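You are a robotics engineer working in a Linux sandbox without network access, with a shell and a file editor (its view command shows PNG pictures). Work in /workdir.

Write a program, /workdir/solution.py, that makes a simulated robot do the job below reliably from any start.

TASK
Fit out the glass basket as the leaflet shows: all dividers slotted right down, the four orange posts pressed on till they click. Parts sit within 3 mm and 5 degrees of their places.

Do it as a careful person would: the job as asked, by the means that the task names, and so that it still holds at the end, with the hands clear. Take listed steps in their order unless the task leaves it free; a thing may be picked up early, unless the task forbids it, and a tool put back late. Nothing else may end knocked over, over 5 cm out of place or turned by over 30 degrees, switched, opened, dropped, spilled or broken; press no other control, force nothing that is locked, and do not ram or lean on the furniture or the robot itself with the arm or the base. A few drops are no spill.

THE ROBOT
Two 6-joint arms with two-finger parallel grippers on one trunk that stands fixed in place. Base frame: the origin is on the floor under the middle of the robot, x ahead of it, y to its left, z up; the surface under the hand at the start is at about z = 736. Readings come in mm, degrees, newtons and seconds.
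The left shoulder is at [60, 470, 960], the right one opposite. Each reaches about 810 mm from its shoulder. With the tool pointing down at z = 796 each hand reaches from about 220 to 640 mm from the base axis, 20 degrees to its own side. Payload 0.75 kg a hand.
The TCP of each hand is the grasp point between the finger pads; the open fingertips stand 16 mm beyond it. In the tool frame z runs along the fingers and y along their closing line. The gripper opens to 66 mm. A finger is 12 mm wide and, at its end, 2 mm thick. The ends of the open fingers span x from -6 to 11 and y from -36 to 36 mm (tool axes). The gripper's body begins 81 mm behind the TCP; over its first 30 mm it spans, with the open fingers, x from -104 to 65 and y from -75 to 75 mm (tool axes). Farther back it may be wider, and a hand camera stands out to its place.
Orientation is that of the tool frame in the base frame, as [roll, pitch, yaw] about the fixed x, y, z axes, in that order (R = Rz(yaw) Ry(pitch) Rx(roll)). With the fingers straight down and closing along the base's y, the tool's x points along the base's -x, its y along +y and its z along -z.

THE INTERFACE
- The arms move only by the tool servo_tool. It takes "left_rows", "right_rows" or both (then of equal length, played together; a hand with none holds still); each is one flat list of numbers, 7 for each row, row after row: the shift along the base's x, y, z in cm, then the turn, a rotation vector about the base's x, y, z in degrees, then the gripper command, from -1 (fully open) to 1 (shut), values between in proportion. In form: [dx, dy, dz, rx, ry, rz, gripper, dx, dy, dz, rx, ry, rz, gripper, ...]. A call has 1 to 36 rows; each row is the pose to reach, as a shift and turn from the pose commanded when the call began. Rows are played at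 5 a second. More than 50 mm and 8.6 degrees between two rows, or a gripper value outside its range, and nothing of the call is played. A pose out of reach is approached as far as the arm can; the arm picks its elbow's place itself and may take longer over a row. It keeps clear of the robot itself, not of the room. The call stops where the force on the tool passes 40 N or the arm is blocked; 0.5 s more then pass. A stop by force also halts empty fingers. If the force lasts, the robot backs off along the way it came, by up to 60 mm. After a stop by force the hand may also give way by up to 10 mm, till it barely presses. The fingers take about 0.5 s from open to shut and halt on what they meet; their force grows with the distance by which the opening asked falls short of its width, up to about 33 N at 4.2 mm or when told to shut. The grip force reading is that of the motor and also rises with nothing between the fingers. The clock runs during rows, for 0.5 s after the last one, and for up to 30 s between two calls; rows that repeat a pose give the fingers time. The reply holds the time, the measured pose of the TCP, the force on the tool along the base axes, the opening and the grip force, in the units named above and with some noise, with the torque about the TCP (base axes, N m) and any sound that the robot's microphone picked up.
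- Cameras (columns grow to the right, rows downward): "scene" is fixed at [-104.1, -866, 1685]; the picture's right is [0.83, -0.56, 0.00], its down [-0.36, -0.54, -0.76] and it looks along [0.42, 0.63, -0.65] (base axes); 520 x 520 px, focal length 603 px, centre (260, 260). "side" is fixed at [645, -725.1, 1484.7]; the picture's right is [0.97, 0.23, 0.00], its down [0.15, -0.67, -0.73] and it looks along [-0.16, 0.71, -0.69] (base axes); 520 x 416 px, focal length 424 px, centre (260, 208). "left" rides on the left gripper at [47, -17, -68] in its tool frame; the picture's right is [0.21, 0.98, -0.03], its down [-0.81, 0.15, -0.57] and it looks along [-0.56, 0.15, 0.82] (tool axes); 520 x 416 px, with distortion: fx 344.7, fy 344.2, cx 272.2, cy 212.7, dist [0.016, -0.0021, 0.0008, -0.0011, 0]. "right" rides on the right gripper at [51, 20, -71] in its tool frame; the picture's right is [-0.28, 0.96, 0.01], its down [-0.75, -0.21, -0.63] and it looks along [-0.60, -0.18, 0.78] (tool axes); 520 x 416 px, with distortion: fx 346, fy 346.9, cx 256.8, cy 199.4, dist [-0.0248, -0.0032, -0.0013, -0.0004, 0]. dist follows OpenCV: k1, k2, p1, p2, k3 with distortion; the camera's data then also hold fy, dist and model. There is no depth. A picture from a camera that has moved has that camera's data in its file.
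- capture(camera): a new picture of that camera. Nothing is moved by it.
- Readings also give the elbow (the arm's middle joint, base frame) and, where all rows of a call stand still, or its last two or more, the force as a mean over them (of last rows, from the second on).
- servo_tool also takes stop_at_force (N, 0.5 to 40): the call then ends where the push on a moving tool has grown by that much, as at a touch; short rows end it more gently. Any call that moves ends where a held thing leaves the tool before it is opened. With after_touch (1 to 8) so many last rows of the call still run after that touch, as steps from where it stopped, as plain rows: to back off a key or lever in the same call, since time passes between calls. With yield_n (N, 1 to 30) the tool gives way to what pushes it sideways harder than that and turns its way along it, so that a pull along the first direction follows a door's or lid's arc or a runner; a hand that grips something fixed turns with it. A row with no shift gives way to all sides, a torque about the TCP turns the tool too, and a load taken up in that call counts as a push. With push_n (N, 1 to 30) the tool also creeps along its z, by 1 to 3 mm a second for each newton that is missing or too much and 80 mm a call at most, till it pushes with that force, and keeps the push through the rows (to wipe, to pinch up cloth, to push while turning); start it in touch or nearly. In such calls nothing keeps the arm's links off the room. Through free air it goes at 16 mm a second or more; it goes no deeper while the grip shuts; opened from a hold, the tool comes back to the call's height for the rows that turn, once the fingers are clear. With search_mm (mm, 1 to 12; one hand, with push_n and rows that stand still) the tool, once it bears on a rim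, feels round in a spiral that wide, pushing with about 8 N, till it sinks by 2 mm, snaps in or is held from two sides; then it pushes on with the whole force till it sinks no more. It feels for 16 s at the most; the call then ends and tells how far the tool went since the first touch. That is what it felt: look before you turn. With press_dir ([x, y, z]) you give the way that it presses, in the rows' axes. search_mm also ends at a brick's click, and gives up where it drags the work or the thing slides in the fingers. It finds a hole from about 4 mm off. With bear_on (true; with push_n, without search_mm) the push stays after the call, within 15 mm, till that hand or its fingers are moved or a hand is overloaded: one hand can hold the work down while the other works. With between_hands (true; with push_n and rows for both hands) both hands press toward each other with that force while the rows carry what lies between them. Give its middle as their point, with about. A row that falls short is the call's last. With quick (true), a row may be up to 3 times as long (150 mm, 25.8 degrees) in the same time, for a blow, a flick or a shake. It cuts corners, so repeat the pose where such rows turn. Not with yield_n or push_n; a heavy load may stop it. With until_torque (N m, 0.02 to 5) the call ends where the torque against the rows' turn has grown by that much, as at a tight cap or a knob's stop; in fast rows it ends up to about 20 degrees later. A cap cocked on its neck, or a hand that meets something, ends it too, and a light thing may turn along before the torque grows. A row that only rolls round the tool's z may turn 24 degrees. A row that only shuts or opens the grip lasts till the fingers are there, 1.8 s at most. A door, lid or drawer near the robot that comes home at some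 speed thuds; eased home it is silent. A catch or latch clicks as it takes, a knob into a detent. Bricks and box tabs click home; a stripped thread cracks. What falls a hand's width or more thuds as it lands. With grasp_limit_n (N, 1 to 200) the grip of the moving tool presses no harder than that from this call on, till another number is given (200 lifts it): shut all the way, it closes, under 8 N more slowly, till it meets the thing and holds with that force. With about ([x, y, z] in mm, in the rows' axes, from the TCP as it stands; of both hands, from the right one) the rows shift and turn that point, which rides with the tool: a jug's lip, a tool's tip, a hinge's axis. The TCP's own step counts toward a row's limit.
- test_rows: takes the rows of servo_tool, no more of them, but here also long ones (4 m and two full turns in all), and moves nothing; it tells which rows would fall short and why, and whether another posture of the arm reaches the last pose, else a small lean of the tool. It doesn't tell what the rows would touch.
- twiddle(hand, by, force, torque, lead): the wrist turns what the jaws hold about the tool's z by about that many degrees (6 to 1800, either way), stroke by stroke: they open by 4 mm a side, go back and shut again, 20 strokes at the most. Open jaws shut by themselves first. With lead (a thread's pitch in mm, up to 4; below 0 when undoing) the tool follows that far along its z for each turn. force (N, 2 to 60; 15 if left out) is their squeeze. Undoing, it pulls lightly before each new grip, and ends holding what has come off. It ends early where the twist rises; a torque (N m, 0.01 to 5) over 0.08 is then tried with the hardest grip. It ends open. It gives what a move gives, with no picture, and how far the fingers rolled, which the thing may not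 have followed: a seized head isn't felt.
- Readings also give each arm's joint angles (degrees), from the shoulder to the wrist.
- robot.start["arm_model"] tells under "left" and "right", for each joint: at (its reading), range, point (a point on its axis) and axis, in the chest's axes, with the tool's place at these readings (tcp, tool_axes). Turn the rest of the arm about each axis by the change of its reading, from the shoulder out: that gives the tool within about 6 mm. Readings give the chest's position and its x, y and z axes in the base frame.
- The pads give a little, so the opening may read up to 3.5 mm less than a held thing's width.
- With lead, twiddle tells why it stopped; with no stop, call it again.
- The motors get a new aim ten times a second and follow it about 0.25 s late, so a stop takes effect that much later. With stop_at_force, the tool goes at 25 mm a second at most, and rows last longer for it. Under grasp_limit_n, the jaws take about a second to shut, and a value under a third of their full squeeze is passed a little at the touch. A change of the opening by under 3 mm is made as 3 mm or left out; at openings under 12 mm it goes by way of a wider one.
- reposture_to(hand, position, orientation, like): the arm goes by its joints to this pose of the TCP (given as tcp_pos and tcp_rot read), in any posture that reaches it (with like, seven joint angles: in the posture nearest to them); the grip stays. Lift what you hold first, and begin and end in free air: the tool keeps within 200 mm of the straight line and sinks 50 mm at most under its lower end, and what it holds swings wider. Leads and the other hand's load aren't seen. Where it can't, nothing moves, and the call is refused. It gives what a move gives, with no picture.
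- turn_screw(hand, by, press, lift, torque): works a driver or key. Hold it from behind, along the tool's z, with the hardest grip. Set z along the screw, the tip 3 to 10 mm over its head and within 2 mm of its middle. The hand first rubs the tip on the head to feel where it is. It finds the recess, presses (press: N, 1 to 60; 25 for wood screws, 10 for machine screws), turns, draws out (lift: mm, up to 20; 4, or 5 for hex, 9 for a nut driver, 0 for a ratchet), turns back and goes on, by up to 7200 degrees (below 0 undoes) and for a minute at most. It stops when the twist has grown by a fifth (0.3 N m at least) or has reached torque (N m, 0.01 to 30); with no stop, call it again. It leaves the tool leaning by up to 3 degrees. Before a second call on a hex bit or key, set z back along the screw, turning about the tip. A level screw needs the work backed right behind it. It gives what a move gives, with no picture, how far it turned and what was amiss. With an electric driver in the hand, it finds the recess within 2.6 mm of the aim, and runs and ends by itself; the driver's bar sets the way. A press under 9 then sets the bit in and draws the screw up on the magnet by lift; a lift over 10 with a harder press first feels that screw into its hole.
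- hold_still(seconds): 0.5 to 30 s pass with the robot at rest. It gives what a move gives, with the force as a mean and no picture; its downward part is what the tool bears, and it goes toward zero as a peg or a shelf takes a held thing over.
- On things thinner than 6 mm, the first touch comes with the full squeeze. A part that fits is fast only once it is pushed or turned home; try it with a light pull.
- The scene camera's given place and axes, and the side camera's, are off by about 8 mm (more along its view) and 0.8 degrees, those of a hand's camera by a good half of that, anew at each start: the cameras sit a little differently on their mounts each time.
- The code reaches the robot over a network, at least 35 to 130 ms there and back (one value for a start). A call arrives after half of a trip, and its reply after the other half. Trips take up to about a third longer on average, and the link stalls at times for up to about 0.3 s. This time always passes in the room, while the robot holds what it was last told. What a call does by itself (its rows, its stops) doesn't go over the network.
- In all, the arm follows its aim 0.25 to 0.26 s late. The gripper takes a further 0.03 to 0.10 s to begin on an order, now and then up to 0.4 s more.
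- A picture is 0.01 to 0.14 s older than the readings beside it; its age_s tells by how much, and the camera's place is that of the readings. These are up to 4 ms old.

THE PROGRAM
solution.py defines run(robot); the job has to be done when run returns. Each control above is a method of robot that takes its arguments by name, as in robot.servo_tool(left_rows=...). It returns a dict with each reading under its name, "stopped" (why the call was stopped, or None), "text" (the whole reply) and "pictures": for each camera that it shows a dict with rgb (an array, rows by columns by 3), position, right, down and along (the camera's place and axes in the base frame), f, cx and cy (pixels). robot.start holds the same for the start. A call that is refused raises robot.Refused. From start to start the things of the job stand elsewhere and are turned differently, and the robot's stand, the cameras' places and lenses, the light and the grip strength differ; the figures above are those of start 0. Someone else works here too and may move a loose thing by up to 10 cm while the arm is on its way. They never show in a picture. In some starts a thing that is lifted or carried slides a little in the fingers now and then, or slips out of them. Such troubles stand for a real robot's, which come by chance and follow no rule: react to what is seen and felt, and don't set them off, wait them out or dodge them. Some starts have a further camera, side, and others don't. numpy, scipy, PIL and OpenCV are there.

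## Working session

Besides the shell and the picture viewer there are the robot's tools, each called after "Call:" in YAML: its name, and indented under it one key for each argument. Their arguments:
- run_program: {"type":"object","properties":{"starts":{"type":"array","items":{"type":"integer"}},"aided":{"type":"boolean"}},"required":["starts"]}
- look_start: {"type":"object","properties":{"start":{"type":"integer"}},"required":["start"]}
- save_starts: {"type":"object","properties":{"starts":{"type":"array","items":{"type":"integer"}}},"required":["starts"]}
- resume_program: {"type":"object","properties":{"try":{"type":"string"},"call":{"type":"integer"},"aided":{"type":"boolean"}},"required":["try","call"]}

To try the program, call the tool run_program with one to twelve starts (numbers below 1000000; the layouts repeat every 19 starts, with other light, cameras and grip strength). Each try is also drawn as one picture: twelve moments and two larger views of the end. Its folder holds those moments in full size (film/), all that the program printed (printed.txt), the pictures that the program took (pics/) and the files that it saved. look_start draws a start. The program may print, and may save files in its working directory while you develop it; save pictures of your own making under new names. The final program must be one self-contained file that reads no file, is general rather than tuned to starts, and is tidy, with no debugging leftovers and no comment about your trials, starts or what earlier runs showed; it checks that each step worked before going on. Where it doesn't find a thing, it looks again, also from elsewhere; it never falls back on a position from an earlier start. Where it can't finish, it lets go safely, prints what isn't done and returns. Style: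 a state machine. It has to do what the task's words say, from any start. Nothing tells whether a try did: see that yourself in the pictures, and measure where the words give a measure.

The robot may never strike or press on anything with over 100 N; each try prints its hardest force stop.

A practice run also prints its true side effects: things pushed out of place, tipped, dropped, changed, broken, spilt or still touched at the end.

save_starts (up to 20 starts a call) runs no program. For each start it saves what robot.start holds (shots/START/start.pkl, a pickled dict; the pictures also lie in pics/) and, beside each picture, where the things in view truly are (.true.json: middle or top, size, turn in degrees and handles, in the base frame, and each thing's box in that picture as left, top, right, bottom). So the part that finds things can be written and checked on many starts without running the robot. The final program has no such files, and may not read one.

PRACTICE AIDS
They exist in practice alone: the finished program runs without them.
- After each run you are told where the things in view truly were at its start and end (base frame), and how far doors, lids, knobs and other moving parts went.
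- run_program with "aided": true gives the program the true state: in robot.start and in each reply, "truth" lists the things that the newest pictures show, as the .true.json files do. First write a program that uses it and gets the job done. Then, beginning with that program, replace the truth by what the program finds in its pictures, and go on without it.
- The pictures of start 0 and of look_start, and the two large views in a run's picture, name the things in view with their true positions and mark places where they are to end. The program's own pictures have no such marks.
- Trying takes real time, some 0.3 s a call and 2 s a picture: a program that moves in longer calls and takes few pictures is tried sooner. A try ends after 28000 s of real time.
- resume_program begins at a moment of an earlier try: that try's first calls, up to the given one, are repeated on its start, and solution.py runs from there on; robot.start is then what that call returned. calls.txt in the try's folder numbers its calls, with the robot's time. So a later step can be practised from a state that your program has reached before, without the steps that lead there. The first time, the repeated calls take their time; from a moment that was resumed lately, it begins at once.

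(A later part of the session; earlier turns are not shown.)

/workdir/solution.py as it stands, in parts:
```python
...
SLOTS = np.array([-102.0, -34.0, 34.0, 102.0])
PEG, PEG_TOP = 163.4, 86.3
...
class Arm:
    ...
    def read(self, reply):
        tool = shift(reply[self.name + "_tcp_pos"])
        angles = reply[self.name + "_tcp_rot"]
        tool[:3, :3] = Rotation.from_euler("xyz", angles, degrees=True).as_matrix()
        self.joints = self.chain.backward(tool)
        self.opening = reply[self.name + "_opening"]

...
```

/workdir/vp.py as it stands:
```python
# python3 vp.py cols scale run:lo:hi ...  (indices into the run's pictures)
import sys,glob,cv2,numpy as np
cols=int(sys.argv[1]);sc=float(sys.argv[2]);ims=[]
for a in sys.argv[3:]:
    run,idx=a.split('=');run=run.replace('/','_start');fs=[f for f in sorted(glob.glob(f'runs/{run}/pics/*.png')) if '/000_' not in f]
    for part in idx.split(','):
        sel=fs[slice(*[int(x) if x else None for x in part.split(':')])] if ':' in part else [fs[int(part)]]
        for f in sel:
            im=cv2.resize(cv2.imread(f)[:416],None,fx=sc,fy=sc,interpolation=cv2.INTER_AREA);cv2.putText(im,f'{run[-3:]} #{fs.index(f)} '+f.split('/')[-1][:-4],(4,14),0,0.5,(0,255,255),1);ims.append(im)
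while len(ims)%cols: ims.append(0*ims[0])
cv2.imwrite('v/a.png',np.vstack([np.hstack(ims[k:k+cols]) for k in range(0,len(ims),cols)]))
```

Call:
run_program:
  starts: [176,177,178,179,180,181,182,183,184,185,186,187]

```text
start 176: the program ran to its end; ended at 767 s after 444 calls; force stops 0; side effects: none; picture: runs/035_start176/film.png
truly, at the start (base frame, mm): beige glass basket middle [432.0, 110.0, 783.0], turned -163.0 degrees; grey divider middle [361.0, 484.0, 775.0], turned -159.0 degrees; blue divider middle [486.0, -156.0, 775.0], turned -164.0 degrees; grey divider middle [370.0, 452.0, 775.0], turned -161.0 degrees; blue divider middle [500.0, -204.0, 775.0], turned -164.0 degrees; grey divider middle [387.0, 404.0, 775.0], turned -161.0 degrees; blue divider middle [522.0, -264.0, 775.0], turned -168.0 degrees; grey divider middle [403.0, 357.0, 775.0], turned -161.0 degrees; blue divider middle [528.0, -300.0, 775.0], turned -172.0 degrees; orange stacking post middle [268.0, 389.0, 769.0], turned 39.0 degrees; orange stacking post middle [395.0, -260.0, 769.0], turned 32.0 degrees; orange stacking post middle [488.0, 466.0, 769.0], turned -69.0 degrees; orange stacking post middle [590.0, -204.0, 769.0], turned 41.0 degrees; black drain tray middle [507.0, -228.0, 755.0], turned -74.0 degrees; black drain tray middle [378.0, 428.0, 755.0], turned -71.0 degrees
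truly, at the end (base frame, mm): beige glass basket middle [430.0, 109.0, 783.0], turned -163.0 degrees; grey divider middle [403.0, 199.0, 779.0], turned -163.0 degrees; blue divider middle [400.0, 101.0, 779.0], turned -73.0 degrees; grey divider middle [421.0, 139.0, 779.0], turned -163.0 degrees; blue divider middle [341.0, 82.0, 779.0], turned -73.0 degrees; grey divider middle [439.0, 79.0, 779.0], turned -163.0 degrees; blue divider middle [460.0, 118.0, 779.0], turned -73.0 degrees; grey divider middle [457.0, 20.0, 779.0], turned -163.0 degrees; blue divider middle [520.0, 136.0, 779.0], turned -73.0 degrees; orange stacking post middle [242.0, 209.0, 832.0], turned -18.0 degrees; orange stacking post middle [330.0, -78.0, 832.0], turned -23.0 degrees; orange stacking post middle [529.0, 297.0, 832.0], turned -54.0 degrees; orange stacking post middle [617.0, 10.0, 832.0], turned 27.0 degrees; black drain tray middle [378.0, 428.0, 755.0], turned -71.0 degrees; black drain tray middle [507.0, -228.0, 755.0], turned -74.0 degrees; new white cartridge middle [628.0, -374.0, 780.0], turned -77.0 degrees
picking: the left arm fell short

start 177: the program ran to its end; ended at 693 s after 412 calls; force stops 0; side effects: none; picture: runs/035_start177/film.png
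truly, at the start (base frame, mm): beige glass basket middle [461.0, 61.0, 774.0], turned 7.0 degrees; grey divider middle [399.0, 539.0, 766.0], turned 12.0 degrees; blue divider middle [465.0, -190.0, 766.0], turned -172.0 degrees; grey divider middle [400.0, 489.0, 766.0], turned -172.0 degrees; blue divider middle [473.0, -245.0, 766.0], turned -172.0 degrees; grey divider middle [406.0, 428.0, 766.0], turned -177.0 degrees; blue divider middle [481.0, -300.0, 766.0], turned -172.0 degrees; grey divider middle [409.0, 372.0, 766.0], turned -177.0 degrees; blue divider middle [489.0, -356.0, 766.0], turned -172.0 degrees; orange stacking post middle [275.0, 448.0, 759.0], turned 147.0 degrees; orange stacking post middle [349.0, -292.0, 759.0], turned -76.0 degrees; orange stacking post middle [542.0, 470.0, 759.0], turned -63.0 degrees; orange stacking post middle [605.0, -254.0, 759.0], turned 156.0 degrees; black drain tray middle [404.0, 456.0, 743.0], turned -87.0 degrees; black drain tray middle [477.0, -273.0, 743.0], turned -82.0 degrees
truly, at the end (base frame, mm): beige glass basket middle [459.0, 62.0, 774.0], turned 7.0 degrees; grey divider middle [447.0, 165.0, 770.0], turned 6.0 degrees; blue divider middle [493.0, 66.0, 770.0], turned -83.0 degrees; grey divider middle [455.0, 96.0, 770.0], turned -174.0 degrees; blue divider middle [425.0, 58.0, 770.0], turned -83.0 degrees; grey divider middle [463.0, 27.0, 770.0], turned -174.0 degrees; blue divider middle [356.0, 50.0, 770.0], turned -83.0 degrees; grey divider middle [471.0, -41.0, 770.0], turned -174.0 degrees; blue divider middle [562.0, 73.0, 770.0], turned -83.0 degrees; orange stacking post middle [274.0, 208.0, 829.0], turned -132.0 degrees; orange stacking post middle [312.0, -122.0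, 829.0], turned -24.0 degrees; orange stacking post middle [605.0, 246.0, 829.0], turned -131.0 degrees; orange stacking post middle [643.0, -84.0, 829.0], turned -152.0 degrees; black drain tray middle [404.0, 456.0, 743.0], turned -87.0 degrees; black drain tray middle [477.0, -272.0, 743.0], turned -82.0 degrees; new white cartridge middle [588.0, -418.0, 767.0], turned -83.0 degrees

start 178: the program ran to its end; ended at 706 s after 409 calls; force stops 0; side effects: none; picture: runs/035_start178/film.png
truly, at the start (base frame, mm): beige glass basket middle [455.0, 26.0, 786.0], turned -85.0 degrees; grey divider middle [456.0, 423.0, 778.0], turned -175.0 degrees; blue divider middle [459.0, -231.0, 778.0], turned -171.0 degrees; grey divider middle [461.0, 369.0, 778.0], turned -175.0 degrees; blue divider middle [467.0, -284.0, 778.0], turned -171.0 degrees; grey divider middle [465.0, 315.0, 778.0], turned -175.0 degrees; blue divider middle [475.0, -337.0, 778.0], turned -171.0 degrees; grey divider middle [470.0, 261.0, 778.0], turned -175.0 degrees; blue divider middle [483.0, -391.0, 778.0], turned -171.0 degrees; orange stacking post middle [338.0, 332.0, 772.0], turned 68.0 degrees; orange stacking post middle [348.0, -329.0, 772.0], turned 23.0 degrees; orange stacking post middle [587.0, 352.0, 772.0], turned 131.0 degrees; orange stacking post middle [589.0, -292.0, 772.0], turned -98.0 degrees; black drain tray middle [471.0, -311.0, 756.0], turned -81.0 degrees; black drain tray middle [463.0, 342.0, 756.0], turned -85.0 degrees
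truly, at the end (base frame, mm): beige glass basket middle [453.0, 26.0, 786.0], turned -85.0 degrees; grey divider middle [445.0, 127.0, 782.0], turned -175.0 degrees; blue divider middle [486.0, 29.0, 782.0], turned -85.0 degrees; grey divider middle [450.0, 60.0, 782.0], turned -175.0 degrees; blue divider middle [420.0, 25.0, 782.0], turned -85.0 degrees; grey divider middle [462.0, -73.0, 782.0], turned 5.0 degrees; blue divider middle [353.0, 18.0, 782.0], turned -85.0 degrees; grey divider middle [456.0, -7.0, 782.0], turned -175.0 degrees; blue divider middle [554.0, 35.0, 782.0], turned -85.0 degrees; orange stacking post middle [280.0, 173.0, 839.0], turned 149.0 degrees; orange stacking post middle [307.0, -147.0, 839.0], turned 74.0 degrees; orange stacking post middle [600.0, 200.0, 839.0], turned 151.0 degrees; orange stacking post middle [627.0, -120.0, 839.0], turned -48.0 degrees; black drain tray middle [463.0, 342.0, 756.0], turned -85.0 degrees; black drain tray middle [471.0, -310.0, 756.0], turned -81.0 degrees; new white cartridge middle [577.0, -495.0, 780.0], turned -86.0 degrees

start 179: the program ran to its end; ended at 667 s after 407 calls; force stops 0; side effects: none; picture: runs/035_start179/film.png
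truly, at the start (base frame, mm): beige glass basket middle [496.0, 93.0, 775.0], turned -94.0 degrees; grey divider middle [429.0, 471.0, 767.0], turned 7.0 degrees; blue divider middle [475.0, -150.0, 767.0], turned 178.0 degrees; grey divider middle [429.0, 438.0, 767.0], turned -174.0 degrees; blue divider middle [474.0, -213.0, 767.0], turned 176.0 degrees; grey divider middle [434.0, 389.0, 767.0], turned -174.0 degrees; blue divider middle [470.0, -263.0, 767.0], turned 176.0 degrees; grey divider middle [439.0, 351.0, 767.0], turned -177.0 degrees; blue divider middle [467.0, -313.0, 767.0], turned 176.0 degrees; orange stacking post middle [316.0, 401.0, 761.0], turned 54.0 degrees; orange stacking post middle [357.0, -230.0, 761.0], turned 162.0 degrees; orange stacking post middle [547.0, 426.0, 761.0], turned -105.0 degrees; orange stacking post middle [588.0, -246.0, 761.0], turned 84.0 degrees; black drain tray middle [472.0, -238.0, 746.0], turned -94.0 degrees; black drain tray middle [432.0, 413.0, 746.0], turned -84.0 degrees
truly, at the end (base frame, mm): beige glass basket middle [490.0, 99.0, 775.0], turned -94.0 degrees; grey divider middle [496.0, 193.0, 771.0], turned -4.0 degrees; blue divider middle [396.0, 106.0, 771.0], turned -94.0 degrees; grey divider middle [491.0, 131.0, 771.0], turned 176.0 degrees; blue divider middle [458.0, 102.0, 771.0], turned -94.0 degrees; grey divider middle [487.0, 68.0, 771.0], turned 176.0 degrees; blue divider middle [582.0, 92.0, 771.0], turned -94.0 degrees; grey divider middle [482.0, 7.0, 771.0], turned 176.0 degrees; blue divider middle [520.0, 97.0, 771.0], turned -94.0 degrees; orange stacking post middle [352.0, 259.0, 823.0], turned 146.0 degrees; orange stacking post middle [329.0, -38.0, 823.0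], turned -143.0 degrees; orange stacking post middle [650.0, 237.0, 823.0], turned -166.0 degrees; orange stacking post middle [627.0, -61.0, 823.0], turned 71.0 degrees; black drain tray middle [432.0, 414.0, 746.0], turned -84.0 degrees; black drain tray middle [472.0, -238.0, 746.0], turned -94.0 degrees; new white cartridge middle [579.0, -403.0, 772.0], turned -85.0 degrees

start 180: the program ran to its end; ended at 697 s after 396 calls; force stops 0; side effects: none; picture: runs/035_start180/film.png
truly, at the start (base frame, mm): beige glass basket middle [419.0, 140.0, 775.0], turned -82.0 degrees; grey divider middle [379.0, 539.0, 766.0], turned -179.0 degrees; blue divider middle [507.0, -118.0, 766.0], turned 178.0 degrees; grey divider middle [381.0, 487.0, 766.0], turned -179.0 degrees; blue divider middle [505.0, -170.0, 766.0], turned 178.0 degrees; grey divider middle [382.0, 436.0, 766.0], turned -179.0 degrees; blue divider middle [504.0, -221.0, 766.0], turned 178.0 degrees; grey divider middle [383.0, 385.0, 766.0], turned -179.0 degrees; blue divider middle [502.0, -272.0, 766.0], turned 178.0 degrees; orange stacking post middle [262.0, 459.0, 761.0], turned -11.0 degrees; orange stacking post middle [376.0, -190.0, 761.0], turned 74.0 degrees; orange stacking post middle [500.0, 464.0, 761.0], turned 60.0 degrees; orange stacking post middle [624.0, -199.0, 761.0], turned -73.0 degrees; black drain tray middle [381.0, 462.0, 746.0], turned -89.0 degrees; black drain tray middle [505.0, -195.0, 746.0], turned -92.0 degrees
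truly, at the end (base frame, mm): beige glass basket middle [417.0, 142.0, 775.0], turned -83.0 degrees; grey divider middle [405.0, 236.0, 770.0], turned -173.0 degrees; blue divider middle [385.0, 138.0, 770.0], turned -83.0 degrees; grey divider middle [413.0, 173.0, 770.0], turned -173.0 degrees; blue divider middle [513.0, 154.0, 770.0], turned -83.0 degrees; grey divider middle [421.0, 110.0, 770.0], turned -173.0 degrees; blue divider middle [323.0, 130.0, 770.0], turned -83.0 degrees; grey divider middle [430.0, 47.0, 770.0], turned -173.0 degrees; blue divider middle [449.0, 146.0, 770.0], turned -83.0 degrees; orange stacking post middle [285.0, -30.0, 825.0], turned 170.0 degrees; orange stacking post middle [549.0, 314.0, 826.0], turned -22.0 degrees; orange stacking post middle [589.0, 10.0, 825.0], turned -81.0 degrees; black drain tray middle [381.0, 462.0, 746.0], turned -89.0 degrees; black drain tray middle [505.0, -195.0, 746.0], turned -92.0 degrees; new white cartridge middle [589.0, -399.0, 771.0], turned -82.0 degrees; red cross handle middle [626.0, -519.0, 829.0], turned -82.0 degrees

start 181: the program ran to its end; ended at 846 s after 493 calls; force stops 1, the hardest at 47 N; side effects: none; picture: runs/035_start181/film.png
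truly, at the start (base frame, mm): beige glass basket middle [536.0, 31.0, 788.0], turned -98.0 degrees; grey divider middle [600.0, 448.0, 779.0], turned 167.0 degrees; blue divider middle [520.0, -232.0, 779.0], turned 176.0 degrees; grey divider middle [588.0, 393.0, 779.0], turned 167.0 degrees; blue divider middle [515.0, -302.0, 779.0], turned -180.0 degrees; grey divider middle [575.0, 339.0, 779.0], turned 167.0 degrees; blue divider middle [515.0, -358.0, 779.0], turned 0.0 degrees; grey divider middle [563.0, 285.0, 779.0], turned 167.0 degrees; blue divider middle [516.0, -414.0, 779.0], turned 0.0 degrees; orange stacking post middle [456.0, 395.0, 773.0], turned -98.0 degrees; orange stacking post middle [386.0, -331.0, 773.0], turned -90.0 degrees; orange stacking post middle [707.0, 337.0, 773.0], turned -15.0 degrees; orange stacking post middle [644.0, -329.0, 773.0], turned -54.0 degrees; black drain tray middle [515.0, -330.0, 757.0], turned -90.0 degrees; black drain tray middle [581.0, 366.0, 757.0], turned -103.0 degrees
truly, at the end (base frame, mm): beige glass basket middle [534.0, 26.0, 788.0], turned -96.0 degrees; grey divider middle [545.0, 130.0, 784.0], turned 174.0 degrees; blue divider middle [637.0, 16.0, 784.0], turned -96.0 degrees; grey divider middle [537.0, 61.0, 784.0], turned 174.0 degrees; blue divider middle [499.0, 31.0, 784.0], turned -96.0 degrees; grey divider middle [530.0, -8.0, 784.0], turned 174.0 degrees; blue divider middle [568.0, 23.0, 784.0], turned 84.0 degrees; grey divider middle [523.0, -77.0, 784.0], turned -6.0 degrees; blue divider middle [431.0, 38.0, 784.0], turned 84.0 degrees; orange stacking post middle [351.0, -122.0, 843.0], turned -141.0 degrees; orange stacking post middle [716.0, 175.0, 843.0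], turned -39.0 degrees; orange stacking post middle [682.0, -156.0, 843.0], turned -44.0 degrees; black drain tray middle [515.0, -330.0, 757.0], turned -90.0 degrees; black drain tray middle [581.0, 366.0, 757.0], turned -103.0 degrees; new white cartridge middle [585.0, -512.0, 781.0], turned -96.0 degrees; red cross handle middle [592.0, -637.0, 839.0], turned -96.0 degrees
slotting: the part has not entered its seat
pressing: stopped in row 12 (left hand): the force on the tool passed its limit at 47 N (the readings are from after the stop); the commanded pose is now the measured one

start 182: the program ran to its end; ended at 726 s after 437 calls; force stops 0; side effects: none; picture: runs/035_start182/film.png
truly, at the start (base frame, mm): beige glass basket middle [500.0, 9.0, 774.0], turned -79.0 degrees; grey divider middle [403.0, 425.0, 766.0], turned -171.0 degrees; blue divider middle [480.0, -296.0, 766.0], turned -171.0 degrees; grey divider middle [406.0, 386.0, 766.0], turned -176.0 degrees; blue divider middle [481.0, -333.0, 766.0], turned -171.0 degrees; grey divider middle [419.0, 319.0, 766.0], turned -171.0 degrees; blue divider middle [498.0, -402.0, 766.0], turned -171.0 degrees; grey divider middle [427.0, 266.0, 766.0], turned -171.0 degrees; blue divider middle [506.0, -455.0, 766.0], turned 1.0 degrees; orange stacking post middle [303.0, 336.0, 760.0], turned 72.0 degrees; orange stacking post middle [384.0, -391.0, 760.0], turned 169.0 degrees; orange stacking post middle [538.0, 364.0, 760.0], turned -109.0 degrees; orange stacking post middle [632.0, -335.0, 760.0], turned 78.0 degrees; black drain tray middle [415.0, 346.0, 744.0], turned -81.0 degrees; black drain tray middle [493.0, -375.0, 744.0], turned -81.0 degrees
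truly, at the end (base frame, mm): beige glass basket middle [497.0, 9.0, 774.0], turned -79.0 degrees; grey divider middle [479.0, 107.0, 770.0], turned -169.0 degrees; blue divider middle [465.0, 3.0, 770.0], turned -79.0 degrees; grey divider middle [491.0, 41.0, 770.0], turned -169.0 degrees; blue divider middle [400.0, -10.0, 770.0], turned -79.0 degrees; grey divider middle [516.0, -89.0, 770.0], turned 11.0 degrees; blue divider middle [596.0, 27.0, 770.0], turned -79.0 degrees; grey divider middle [504.0, -24.0, 770.0], turned -169.0 degrees; blue divider middle [531.0, 15.0, 770.0], turned 101.0 degrees; orange stacking post middle [310.0, 137.0, 827.0], turned 150.0 degrees; orange stacking post middle [370.0, -178.0, 827.0], turned 180.0 degrees; orange stacking post middle [625.0, 196.0, 827.0], turned -159.0 degrees; orange stacking post middle [684.0, -118.0, 827.0], turned 75.0 degrees; black drain tray middle [415.0, 346.0, 744.0], turned -82.0 degrees; black drain tray middle [493.0, -376.0, 744.0], turned -81.0 degrees; new white cartridge middle [615.0, -511.0, 769.0], turned -82.0 degrees

start 183: the program ran to its end; ended at 740 s after 422 calls; force stops 0; side effects: none; picture: runs/035_start183/film.png
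truly, at the start (base frame, mm): beige glass basket middle [463.0, 25.0, 777.0], turned -76.0 degrees; grey divider middle [423.0, 418.0, 769.0], turned -169.0 degrees; blue divider middle [536.0, -245.0, 769.0], turned -163.0 degrees; grey divider middle [429.0, 379.0, 769.0], turned -169.0 degrees; blue divider middle [548.0, -281.0, 769.0], turned -165.0 degrees; grey divider middle [440.0, 326.0, 769.0], turned -169.0 degrees; blue divider middle [563.0, -333.0, 769.0], turned -165.0 degrees; grey divider middle [449.0, 288.0, 769.0], turned -165.0 degrees; blue divider middle [585.0, -396.0, 769.0], turned -166.0 degrees; orange stacking post middle [311.0, 328.0, 763.0], turned 3.0 degrees; orange stacking post middle [444.0, -340.0, 763.0], turned -107.0 degrees; orange stacking post middle [558.0, 377.0, 763.0], turned -27.0 degrees; orange stacking post middle [666.0, -276.0, 763.0], turned 180.0 degrees; black drain tray middle [556.0, -307.0, 747.0], turned -75.0 degrees; black drain tray middle [434.0, 352.0, 747.0], turned -79.0 degrees
truly, at the end (base frame, mm): beige glass basket middle [462.0, 25.0, 777.0], turned -76.0 degrees; grey divider middle [438.0, 123.0, 773.0], turned -166.0 degrees; blue divider middle [364.0, 1.0, 773.0], turned -76.0 degrees; grey divider middle [470.0, -8.0, 773.0], turned -166.0 degrees; blue divider middle [429.0, 16.0, 773.0], turned -76.0 degrees; grey divider middle [486.0, -73.0, 773.0], turned 14.0 degrees; blue divider middle [495.0, 34.0, 773.0], turned -76.0 degrees; grey divider middle [454.0, 58.0, 773.0], turned -166.0 degrees; blue divider middle [561.0, 50.0, 773.0], turned -76.0 degrees; orange stacking post middle [266.0, 143.0, 830.0], turned -47.0 degrees; orange stacking post middle [343.0,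 -171.0, 830.0], turned -64.0 degrees; orange stacking post middle [580.0, 221.0, 830.0], turned -13.0 degrees; orange stacking post middle [658.0, -93.0, 830.0], turned 164.0 degrees; black drain tray middle [435.0, 352.0, 747.0], turned -79.0 degrees; black drain tray middle [556.0, -307.0, 747.0], turned -75.0 degrees; new white cartridge middle [647.0, -475.0, 771.0], turned -79.0 degrees

start 184: the program ran to its end; ended at 743 s after 435 calls; force stops 0; side effects: none; picture: runs/035_start184/film.png
truly, at the start (base frame, mm): beige glass basket middle [482.0, -137.0, 792.0], turned -97.0 degrees; grey divider middle [541.0, 271.0, 783.0], turned 172.0 degrees; blue divider middle [464.0, -412.0, 783.0], turned 175.0 degrees; grey divider middle [459.0, -467.0, 783.0], turned 176.0 degrees; blue divider middle [533.0, 216.0, 783.0], turned 172.0 degrees; grey divider middle [455.0, -523.0, 783.0], turned -4.0 degrees; blue divider middle [525.0, 161.0, 783.0], turned -8.0 degrees; grey divider middle [521.0, 124.0, 783.0], turned 176.0 degrees; blue divider middle [447.0, -573.0, 783.0], turned 180.0 degrees; orange stacking post middle [394.0, 206.0, 777.0], turned -52.0 degrees; orange stacking post middle [328.0, -485.0, 777.0], turned -129.0 degrees; orange stacking post middle [668.0, 169.0, 777.0], turned -9.0 degrees; orange stacking post middle [586.0, -506.0, 777.0], turned 69.0 degrees; black drain tray middle [457.0, -495.0, 760.0], turned -95.0 degrees; new white cartridge middle [492.0, -668.0, 785.0], turned -100.0 degrees; black drain tray middle [529.0, 188.0, 760.0], turned -98.0 degrees
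truly, at the end (base frame, mm): beige glass basket middle [478.0, -136.0, 792.0], turned -96.0 degrees; grey divider middle [490.0, -33.0, 787.0], turned 174.0 degrees; blue divider middle [444.0, -132.0, 787.0], turned -96.0 degrees; grey divider middle [474.0, -170.0, 787.0], turned 174.0 degrees; blue divider middle [582.0, -147.0, 787.0], turned 84.0 degrees; grey divider middle [467.0, -239.0, 787.0], turned -6.0 degrees; blue divider middle [375.0, -125.0, 787.0], turned -96.0 degrees; grey divider middle [482.0, -102.0, 787.0], turned 174.0 degrees; blue divider middle [513.0, -139.0, 787.0], turned -96.0 degrees; orange stacking post middle [331.0, 48.0, 846.0], turned 2.0 degrees; orange stacking post middle [294.0, -282.0, 846.0], turned 165.0 degrees; orange stacking post middle [661.0, 11.0, 846.0], turned -61.0 degrees; orange stacking post middle [625.0, -319.0, 846.0], turned 63.0 degrees; black drain tray middle [457.0, -495.0, 760.0], turned -95.0 degrees; black drain tray middle [529.0, 188.0, 760.0], turned -98.0 degrees; new white cartridge middle [492.0, -668.0, 785.0], turned -100.0 degrees

start 185: the program ran to its end; ended at 644 s after 396 calls; force stops 0; side effects: none; picture: runs/035_start185/film.png
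truly, at the start (base frame, mm): beige glass basket middle [485.0, 3.0, 773.0], turned -91.0 degrees; grey divider middle [480.0, -265.0, 765.0], turned 174.0 degrees; blue divider middle [471.0, 448.0, 765.0], turned 175.0 degrees; grey divider middle [466.0, 397.0, 765.0], turned 175.0 degrees; blue divider middle [457.0, 294.0, 765.0], turned 175.0 degrees; grey divider middle [462.0, 346.0, 765.0], turned 175.0 degrees; blue divider middle [469.0, -353.0, 765.0], turned 174.0 degrees; grey divider middle [475.0, -302.0, 765.0], turned 173.0 degrees; blue divider middle [467.0, -421.0, 765.0], turned 178.0 degrees; orange stacking post middle [354.0, -314.0, 759.0], turned 131.0 degrees; orange stacking post middle [565.0, 362.0, 759.0], turned -19.0 degrees; orange stacking post middle [591.0, -341.0, 759.0], turned 154.0 degrees; black drain tray middle [472.0, -328.0, 744.0], turned -96.0 degrees; black drain tray middle [464.0, 371.0, 744.0], turned -95.0 degrees; new white cartridge middle [554.0, -522.0, 769.0], turned -90.0 degrees
truly, at the end (base frame, mm): beige glass basket middle [483.0, 4.0, 773.0], turned -91.0 degrees; grey divider middle [482.0, -29.0, 769.0], turned 179.0 degrees; blue divider middle [387.0, 5.0, 769.0], turned 89.0 degrees; grey divider middle [484.0, 99.0, 769.0], turned 179.0 degrees; blue divider middle [578.0, 2.0, 769.0], turned 89.0 degrees; grey divider middle [483.0, 35.0, 769.0], turned 179.0 degrees; blue divider middle [515.0, 3.0, 769.0], turned -91.0 degrees; grey divider middle [481.0, -93.0, 769.0], turned 179.0 degrees; blue divider middle [451.0, 4.0, 769.0], turned -91.0 degrees; orange stacking post middle [331.0, 159.0, 823.0], turned 133.0 degrees; orange stacking post middle [327.0, -148.0, 823.0],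 turned 178.0 degrees; orange stacking post middle [638.0, 155.0, 823.0], turned -80.0 degrees; orange stacking post middle [634.0, -152.0, 823.0], turned -162.0 degrees; black drain tray middle [464.0, 369.0, 744.0], turned -94.0 degrees; black drain tray middle [472.0, -328.0, 744.0], turned -96.0 degrees; new white cartridge middle [554.0, -522.0, 769.0], turned -90.0 degrees

start 186: the program ran to its end; ended at 759 s after 442 calls; force stops 0; side effects: none; picture: runs/035_start186/film.png
truly, at the start (base frame, mm): beige glass basket middle [477.0, 148.0, 780.0], turned -80.0 degrees; grey divider middle [371.0, 530.0, 772.0], turned -178.0 degrees; blue divider middle [512.0, -128.0, 772.0], turned -164.0 degrees; grey divider middle [381.0, 477.0, 772.0], turned -170.0 degrees; blue divider middle [535.0, -196.0, 772.0], turned -166.0 degrees; grey divider middle [390.0, 425.0, 772.0], turned -170.0 degrees; blue divider middle [548.0, -248.0, 772.0], turned -166.0 degrees; grey divider middle [401.0, 359.0, 772.0], turned -169.0 degrees; blue divider middle [564.0, -316.0, 772.0], turned -170.0 degrees; orange stacking post middle [264.0, 428.0, 766.0], turned 106.0 degrees; orange stacking post middle [421.0, -253.0, 766.0], turned 144.0 degrees; orange stacking post middle [493.0, 470.0, 766.0], turned -28.0 degrees; orange stacking post middle [662.0, -191.0, 766.0], turned 34.0 degrees; black drain tray middle [385.0, 451.0, 750.0], turned -80.0 degrees; black drain tray middle [541.0, -222.0, 750.0], turned -76.0 degrees; leaflet middle [813.0, 318.0, 862.0], turned -86.0 degrees
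truly, at the end (base frame, mm): beige glass basket middle [477.0, 145.0, 780.0], turned -81.0 degrees; grey divider middle [461.0, 244.0, 776.0], turned -171.0 degrees; blue divider middle [379.0, 130.0, 776.0], turned -81.0 degrees; grey divider middle [471.0, 178.0, 776.0], turned -171.0 degrees; blue divider middle [444.0, 140.0, 776.0], turned -81.0 degrees; grey divider middle [482.0, 112.0, 776.0], turned -171.0 degrees; blue divider middle [509.0, 151.0, 776.0], turned -81.0 degrees; grey divider middle [493.0, 47.0, 776.0], turned -171.0 degrees; blue divider middle [576.0, 161.0, 776.0], turned -81.0 degrees; orange stacking post middle [294.0, 277.0, 832.0], turned 133.0 degrees; orange stacking post middle [344.0, -38.0, 832.0], turned -146.0 degrees; orange stacking post middle [609.0, 328.0, 832.0], turned -22.0 degrees; orange stacking post middle [660.0, 13.0, 832.0], turned 73.0 degrees; black drain tray middle [385.0, 451.0, 750.0], turned -79.0 degrees; black drain tray middle [541.0, -223.0, 750.0], turned -75.0 degrees; new white cartridge middle [687.0, -347.0, 775.0], turned -77.0 degrees

start 187: the program ran to its end; ended at 628 s after 388 calls; force stops 0; side effects: none; picture: runs/035_start187/film.png
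truly, at the start (base frame, mm): beige glass basket middle [523.0, -12.0, 789.0], turned -82.0 degrees; grey divider middle [520.0, -337.0, 781.0], turned 17.0 degrees; blue divider middle [380.0, 391.0, 781.0], turned -171.0 degrees; grey divider middle [388.0, 338.0, 781.0], turned -171.0 degrees; blue divider middle [501.0, -273.0, 781.0], turned 19.0 degrees; grey divider middle [397.0, 286.0, 781.0], turned -171.0 degrees; blue divider middle [535.0, -388.0, 781.0], turned -163.0 degrees; grey divider middle [551.0, -439.0, 781.0], turned -163.0 degrees; blue divider middle [406.0, 246.0, 781.0], turned -172.0 degrees; orange stacking post middle [282.0, 293.0, 775.0], turned -70.0 degrees; orange stacking post middle [385.0, -406.0, 775.0], turned 136.0 degrees; orange stacking post middle [514.0, 332.0, 775.0], turned -32.0 degrees; orange stacking post middle [645.0, -326.0, 775.0], turned 53.0 degrees; black drain tray middle [393.0, 312.0, 759.0], turned -81.0 degrees; black drain tray middle [527.0, -362.0, 759.0], turned -73.0 degrees
truly, at the end (base frame, mm): beige glass basket middle [520.0, -12.0, 789.0], turned -82.0 degrees; grey divider middle [525.0, -45.0, 785.0], turned 8.0 degrees; blue divider middle [554.0, -8.0, 785.0], turned 98.0 degrees; grey divider middle [516.0, 20.0, 785.0], turned -172.0 degrees; blue divider middle [423.0, -26.0, 785.0], turned 98.0 degrees; grey divider middle [507.0, 86.0, 785.0], turned -172.0 degrees; blue divider middle [488.0, -17.0, 785.0], turned -82.0 degrees; grey divider middle [534.0, -111.0, 785.0], turned -172.0 degrees; blue divider middle [619.0, 0.0, 785.0], turned 98.0 degrees; orange stacking post middle [342.0, 124.0, 841.0], turned 13.0 degrees; orange stacking post middle [385.0, -191.0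, 841.0], turned -111.0 degrees; orange stacking post middle [656.0, 166.0, 841.0], turned 6.0 degrees; orange stacking post middle [699.0, -148.0, 841.0], turned 32.0 degrees; black drain tray middle [392.0, 312.0, 759.0], turned -81.0 degrees; black drain tray middle [527.0, -362.0, 759.0], turned -73.0 degrees; new white cartridge middle [658.0, -501.0, 784.0], turned -77.0 degrees
```

```bash
cd /workdir && ls runs/035_start180 runs/035_start180/film | head -30 | tr '\n' ' '; echo; ls runs/035_start180/pics | grep png | tail -22 | tr '\n' ' '; echo; ls runs/035_start181/pics | grep png | tail -26 | tr '\n' ' '; echo; python3 vp.py 7 0.42 035/180=-14: 035/181=-14:; md5sum solution.py
```

```text
runs/035_start180: calls.txt film film.png pics printed.txt solution.py  runs/035_start180/film: 00_0s.png 01_30s.png 02_64s.png 03_107s.png 04_136s.png 05_171s.png 06_214s.png 07_267s.png 08_334s.png 09_464s.png 10_575s.png 11_697s.png 
368_right.png 369_left.png 375_left.png 376_right.png 380_left.png 390_left.png 391_right.png 394_left.png 395_right.png 398_left.png 399_right.png 406_left.png 407_right.png 411_right.png 420_right.png 421_left.png 427_right.png 428_left.png 431_right.png 432_left.png 438_left.png 439_right.png 
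446_right.png 447_left.png 452_right.png 453_left.png 459_left.png 460_right.png 466_left.png 467_right.png 475_left.png 476_right.png 480_left.png 490_left.png 491_right.png 496_left.png 497_right.png 500_left.png 501_right.png 507_left.png 508_right.png 513_right.png 523_right.png 524_left.png 531_right.png 532_left.png 539_left.png 540_right.png 
3d02baf99ee88ca80c04bfbac5d9b229  solution.py
```

View /workdir/v/a.png

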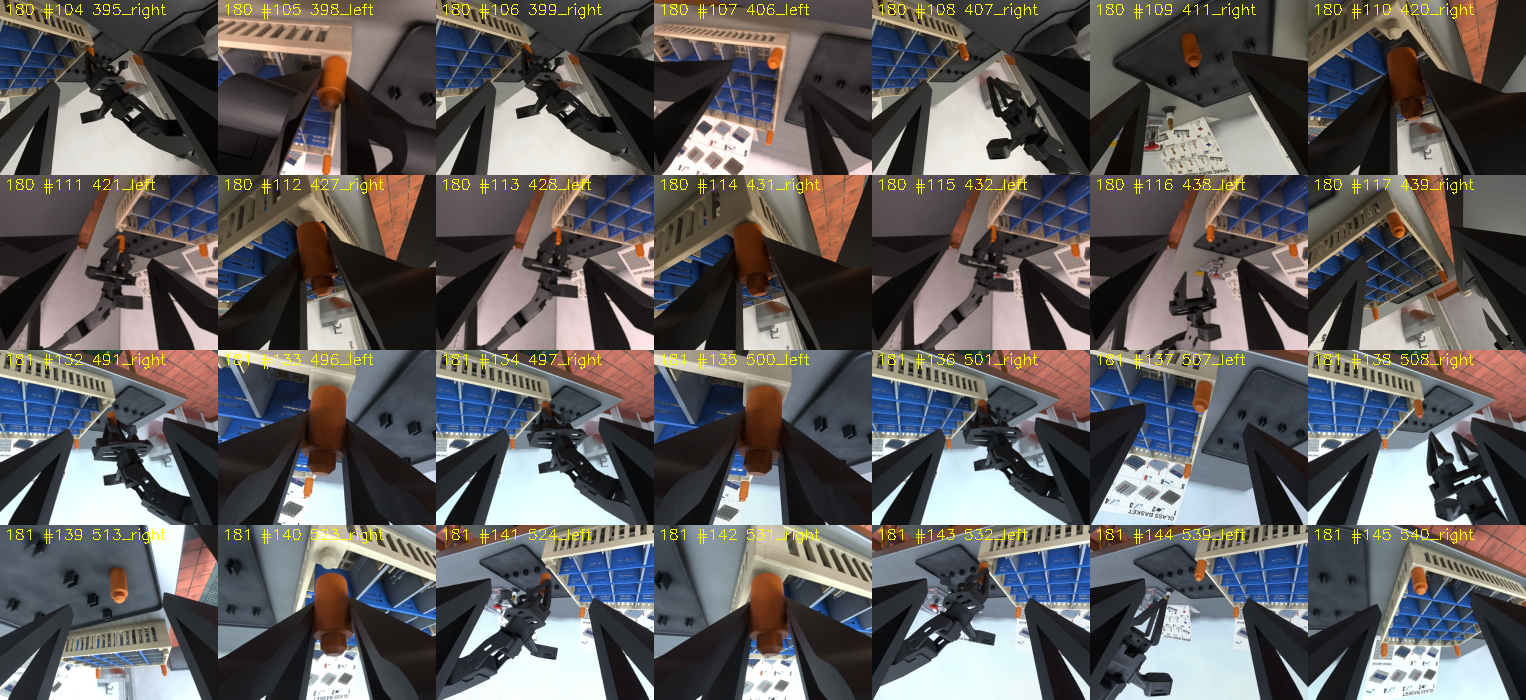

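```bash
cd /workdir && cat > /tmp/m.py <<'E'
import numpy as np
D={176:("430 109 783","403 199 779 421 139 779 439 79 779 457 20 779","400 101 779 341 82 779 460 118 779 520 136 779","242 209 832 330 -78 832 529 297 832 617 10 832"),
177:("459 62 774","447 165 770 455 96 770 463 27 770 471 -41 770","493 66 770 425 58 770 356 50 770 562 73 770","274 208 829 312 -122 829 605 246 829 643 -84 829"),
178:("453 26 786","445 127 782 450 60 782 462 -73 782 456 -7 782","486 29 782 420 25 782 353 18 782 554 35 782","280 173 839 307 -147 839 600 200 839 627 -120 839"),
179:("490 99 775","496 193 771 491 131 771 487 68 771 482 7 771","396 106 771 458 102 771 582 92 771 520 97 771","352 259 823 329 -38 823 650 237 823 627 -61 823"),
180:("417 142 775","405 236 770 413 173 770 421 110 770 430 47 770","385 138 770 513 154 770 323 130 770 449 146 770","285 -30 825 549 314 826 589 10 825"),
181:("534 26 788","545 130 784 537 61 784 530 -8 784 523 -77 784","637 16 784 499 31 784 568 23 784 431 38 784","351 -122 843 716 175 843 682 -156 843"),
182:("497 9 774","479 107 770 491 41 770 516 -89 770 504 -24 770","465 3 770 400 -10 770 596 27 770 531 15 770","310 137 827 370 -178 827 625 196 827 684 -118 827"),
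183:("462 25 777","438 123 773 470 -8 773 486 -73 773 454 58 773","364 1 773 429 16 773 495 34 773 561 50 773","266 143 830 343 -171 830 580 221 830 658 -93 830"),
184:("478 -136 792","490 -33 787 474 -170 787 467 -239 787 482 -102 787","444 -132 787 582 -147 787 375 -125 787 513 -139 787","331 48 846 294 -282 846 661 11 846 625 -319 846"),
185:("483 4 773","482 -29 769 484 99 769 483 35 769 481 -93 769","387 5 769 578 2 769 515 3 769 451 4 769","331 159 823 327 -148 823 638 155 823 634 -152 823"),
186:("477 145 780","461 244 776 471 178 776 482 112 776 493 47 776","379 130 776 444 140 776 509 151 776 576 161 776","294 277 832 344 -38 832 609 328 832 660 13 832"),
187:("520 -12 789","525 -45 785 516 20 785 507 86 785 534 -111 785","554 -8 785 423 -26 785 488 -17 785 619 0 785","342 124 841 385 -191 841 656 166 841 699 -148 841")}
exec(open('solution.py').read())
for s,v in D.items():
    b,g,u,p=[np.array(t.split(),float).reshape(-1,3) for t in v];c=lambda a:(a-b)[:,0]+1j*(a-b)[:,1]
    r=np.exp(1j*np.angle(-(c(p)**4).sum())/4);k=abs(c(p)).mean()/PEG/2**.5;S=np.array(SLOTS)*k
    e=lambda a,T:abs(c(a)[:,None]/r-T).min(1).max()
    print(s,'grey %.1f blue %.1f posts %.1f'%(e(g,1j*S),e(u,S),e(p,PEG*k*np.array([1+1j,1-1j,-1+1j,-1-1j]))),'dz',set((np.r_[g,u]-b)[:,2].tolist()),set((p-b)[:,2].tolist()),'scale %.3f'%k)
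E
python3 /tmp/m.py; cmp solution.py runs/035_start187/solution.py && echo same file; cat runs/035_start*/printed.txt | cut -c1-90
```

```text
176 grey 0.7 blue 1.2 posts 0.7 dz {-4.0} {49.0} scale 0.919
177 grey 0.6 blue 0.9 posts 0.8 dz {-4.0} {55.0} scale 1.018
178 grey 1.2 blue 1.8 posts 0.7 dz {-4.0} {53.0} scale 0.983
179 grey 1.7 blue 1.2 posts 0.9 dz {-4.0} {48.0} scale 0.914
180 grey 1.0 blue 1.2 posts 0.0 dz {-5.0} {50.0, 51.0} scale 0.938
181 grey 0.9 blue 1.6 posts 0.7 dz {-4.0} {55.0} scale 1.017
182 grey 0.9 blue 1.3 posts 0.5 dz {-4.0} {53.0} scale 0.979
183 grey 0.3 blue 1.2 posts 0.7 dz {-4.0} {53.0} scale 0.991
184 grey 0.5 blue 1.0 posts 0.9 dz {-5.0} {54.0} scale 1.017
185 grey 1.4 blue 1.1 posts 0.7 dz {-4.0} {50.0} scale 0.939
186 grey 0.7 blue 1.1 posts 0.7 dz {-4.0} {52.0} scale 0.977
187 grey 1.1 blue 1.6 posts 0.9 dz {-4.0} {52.0} scale 0.970
same file
picking: the left arm fell short
slotting: the part has not entered its seat
pressing: stopped in row 12 (left hand): the force on the tool passed its limit at 47 N (t
```

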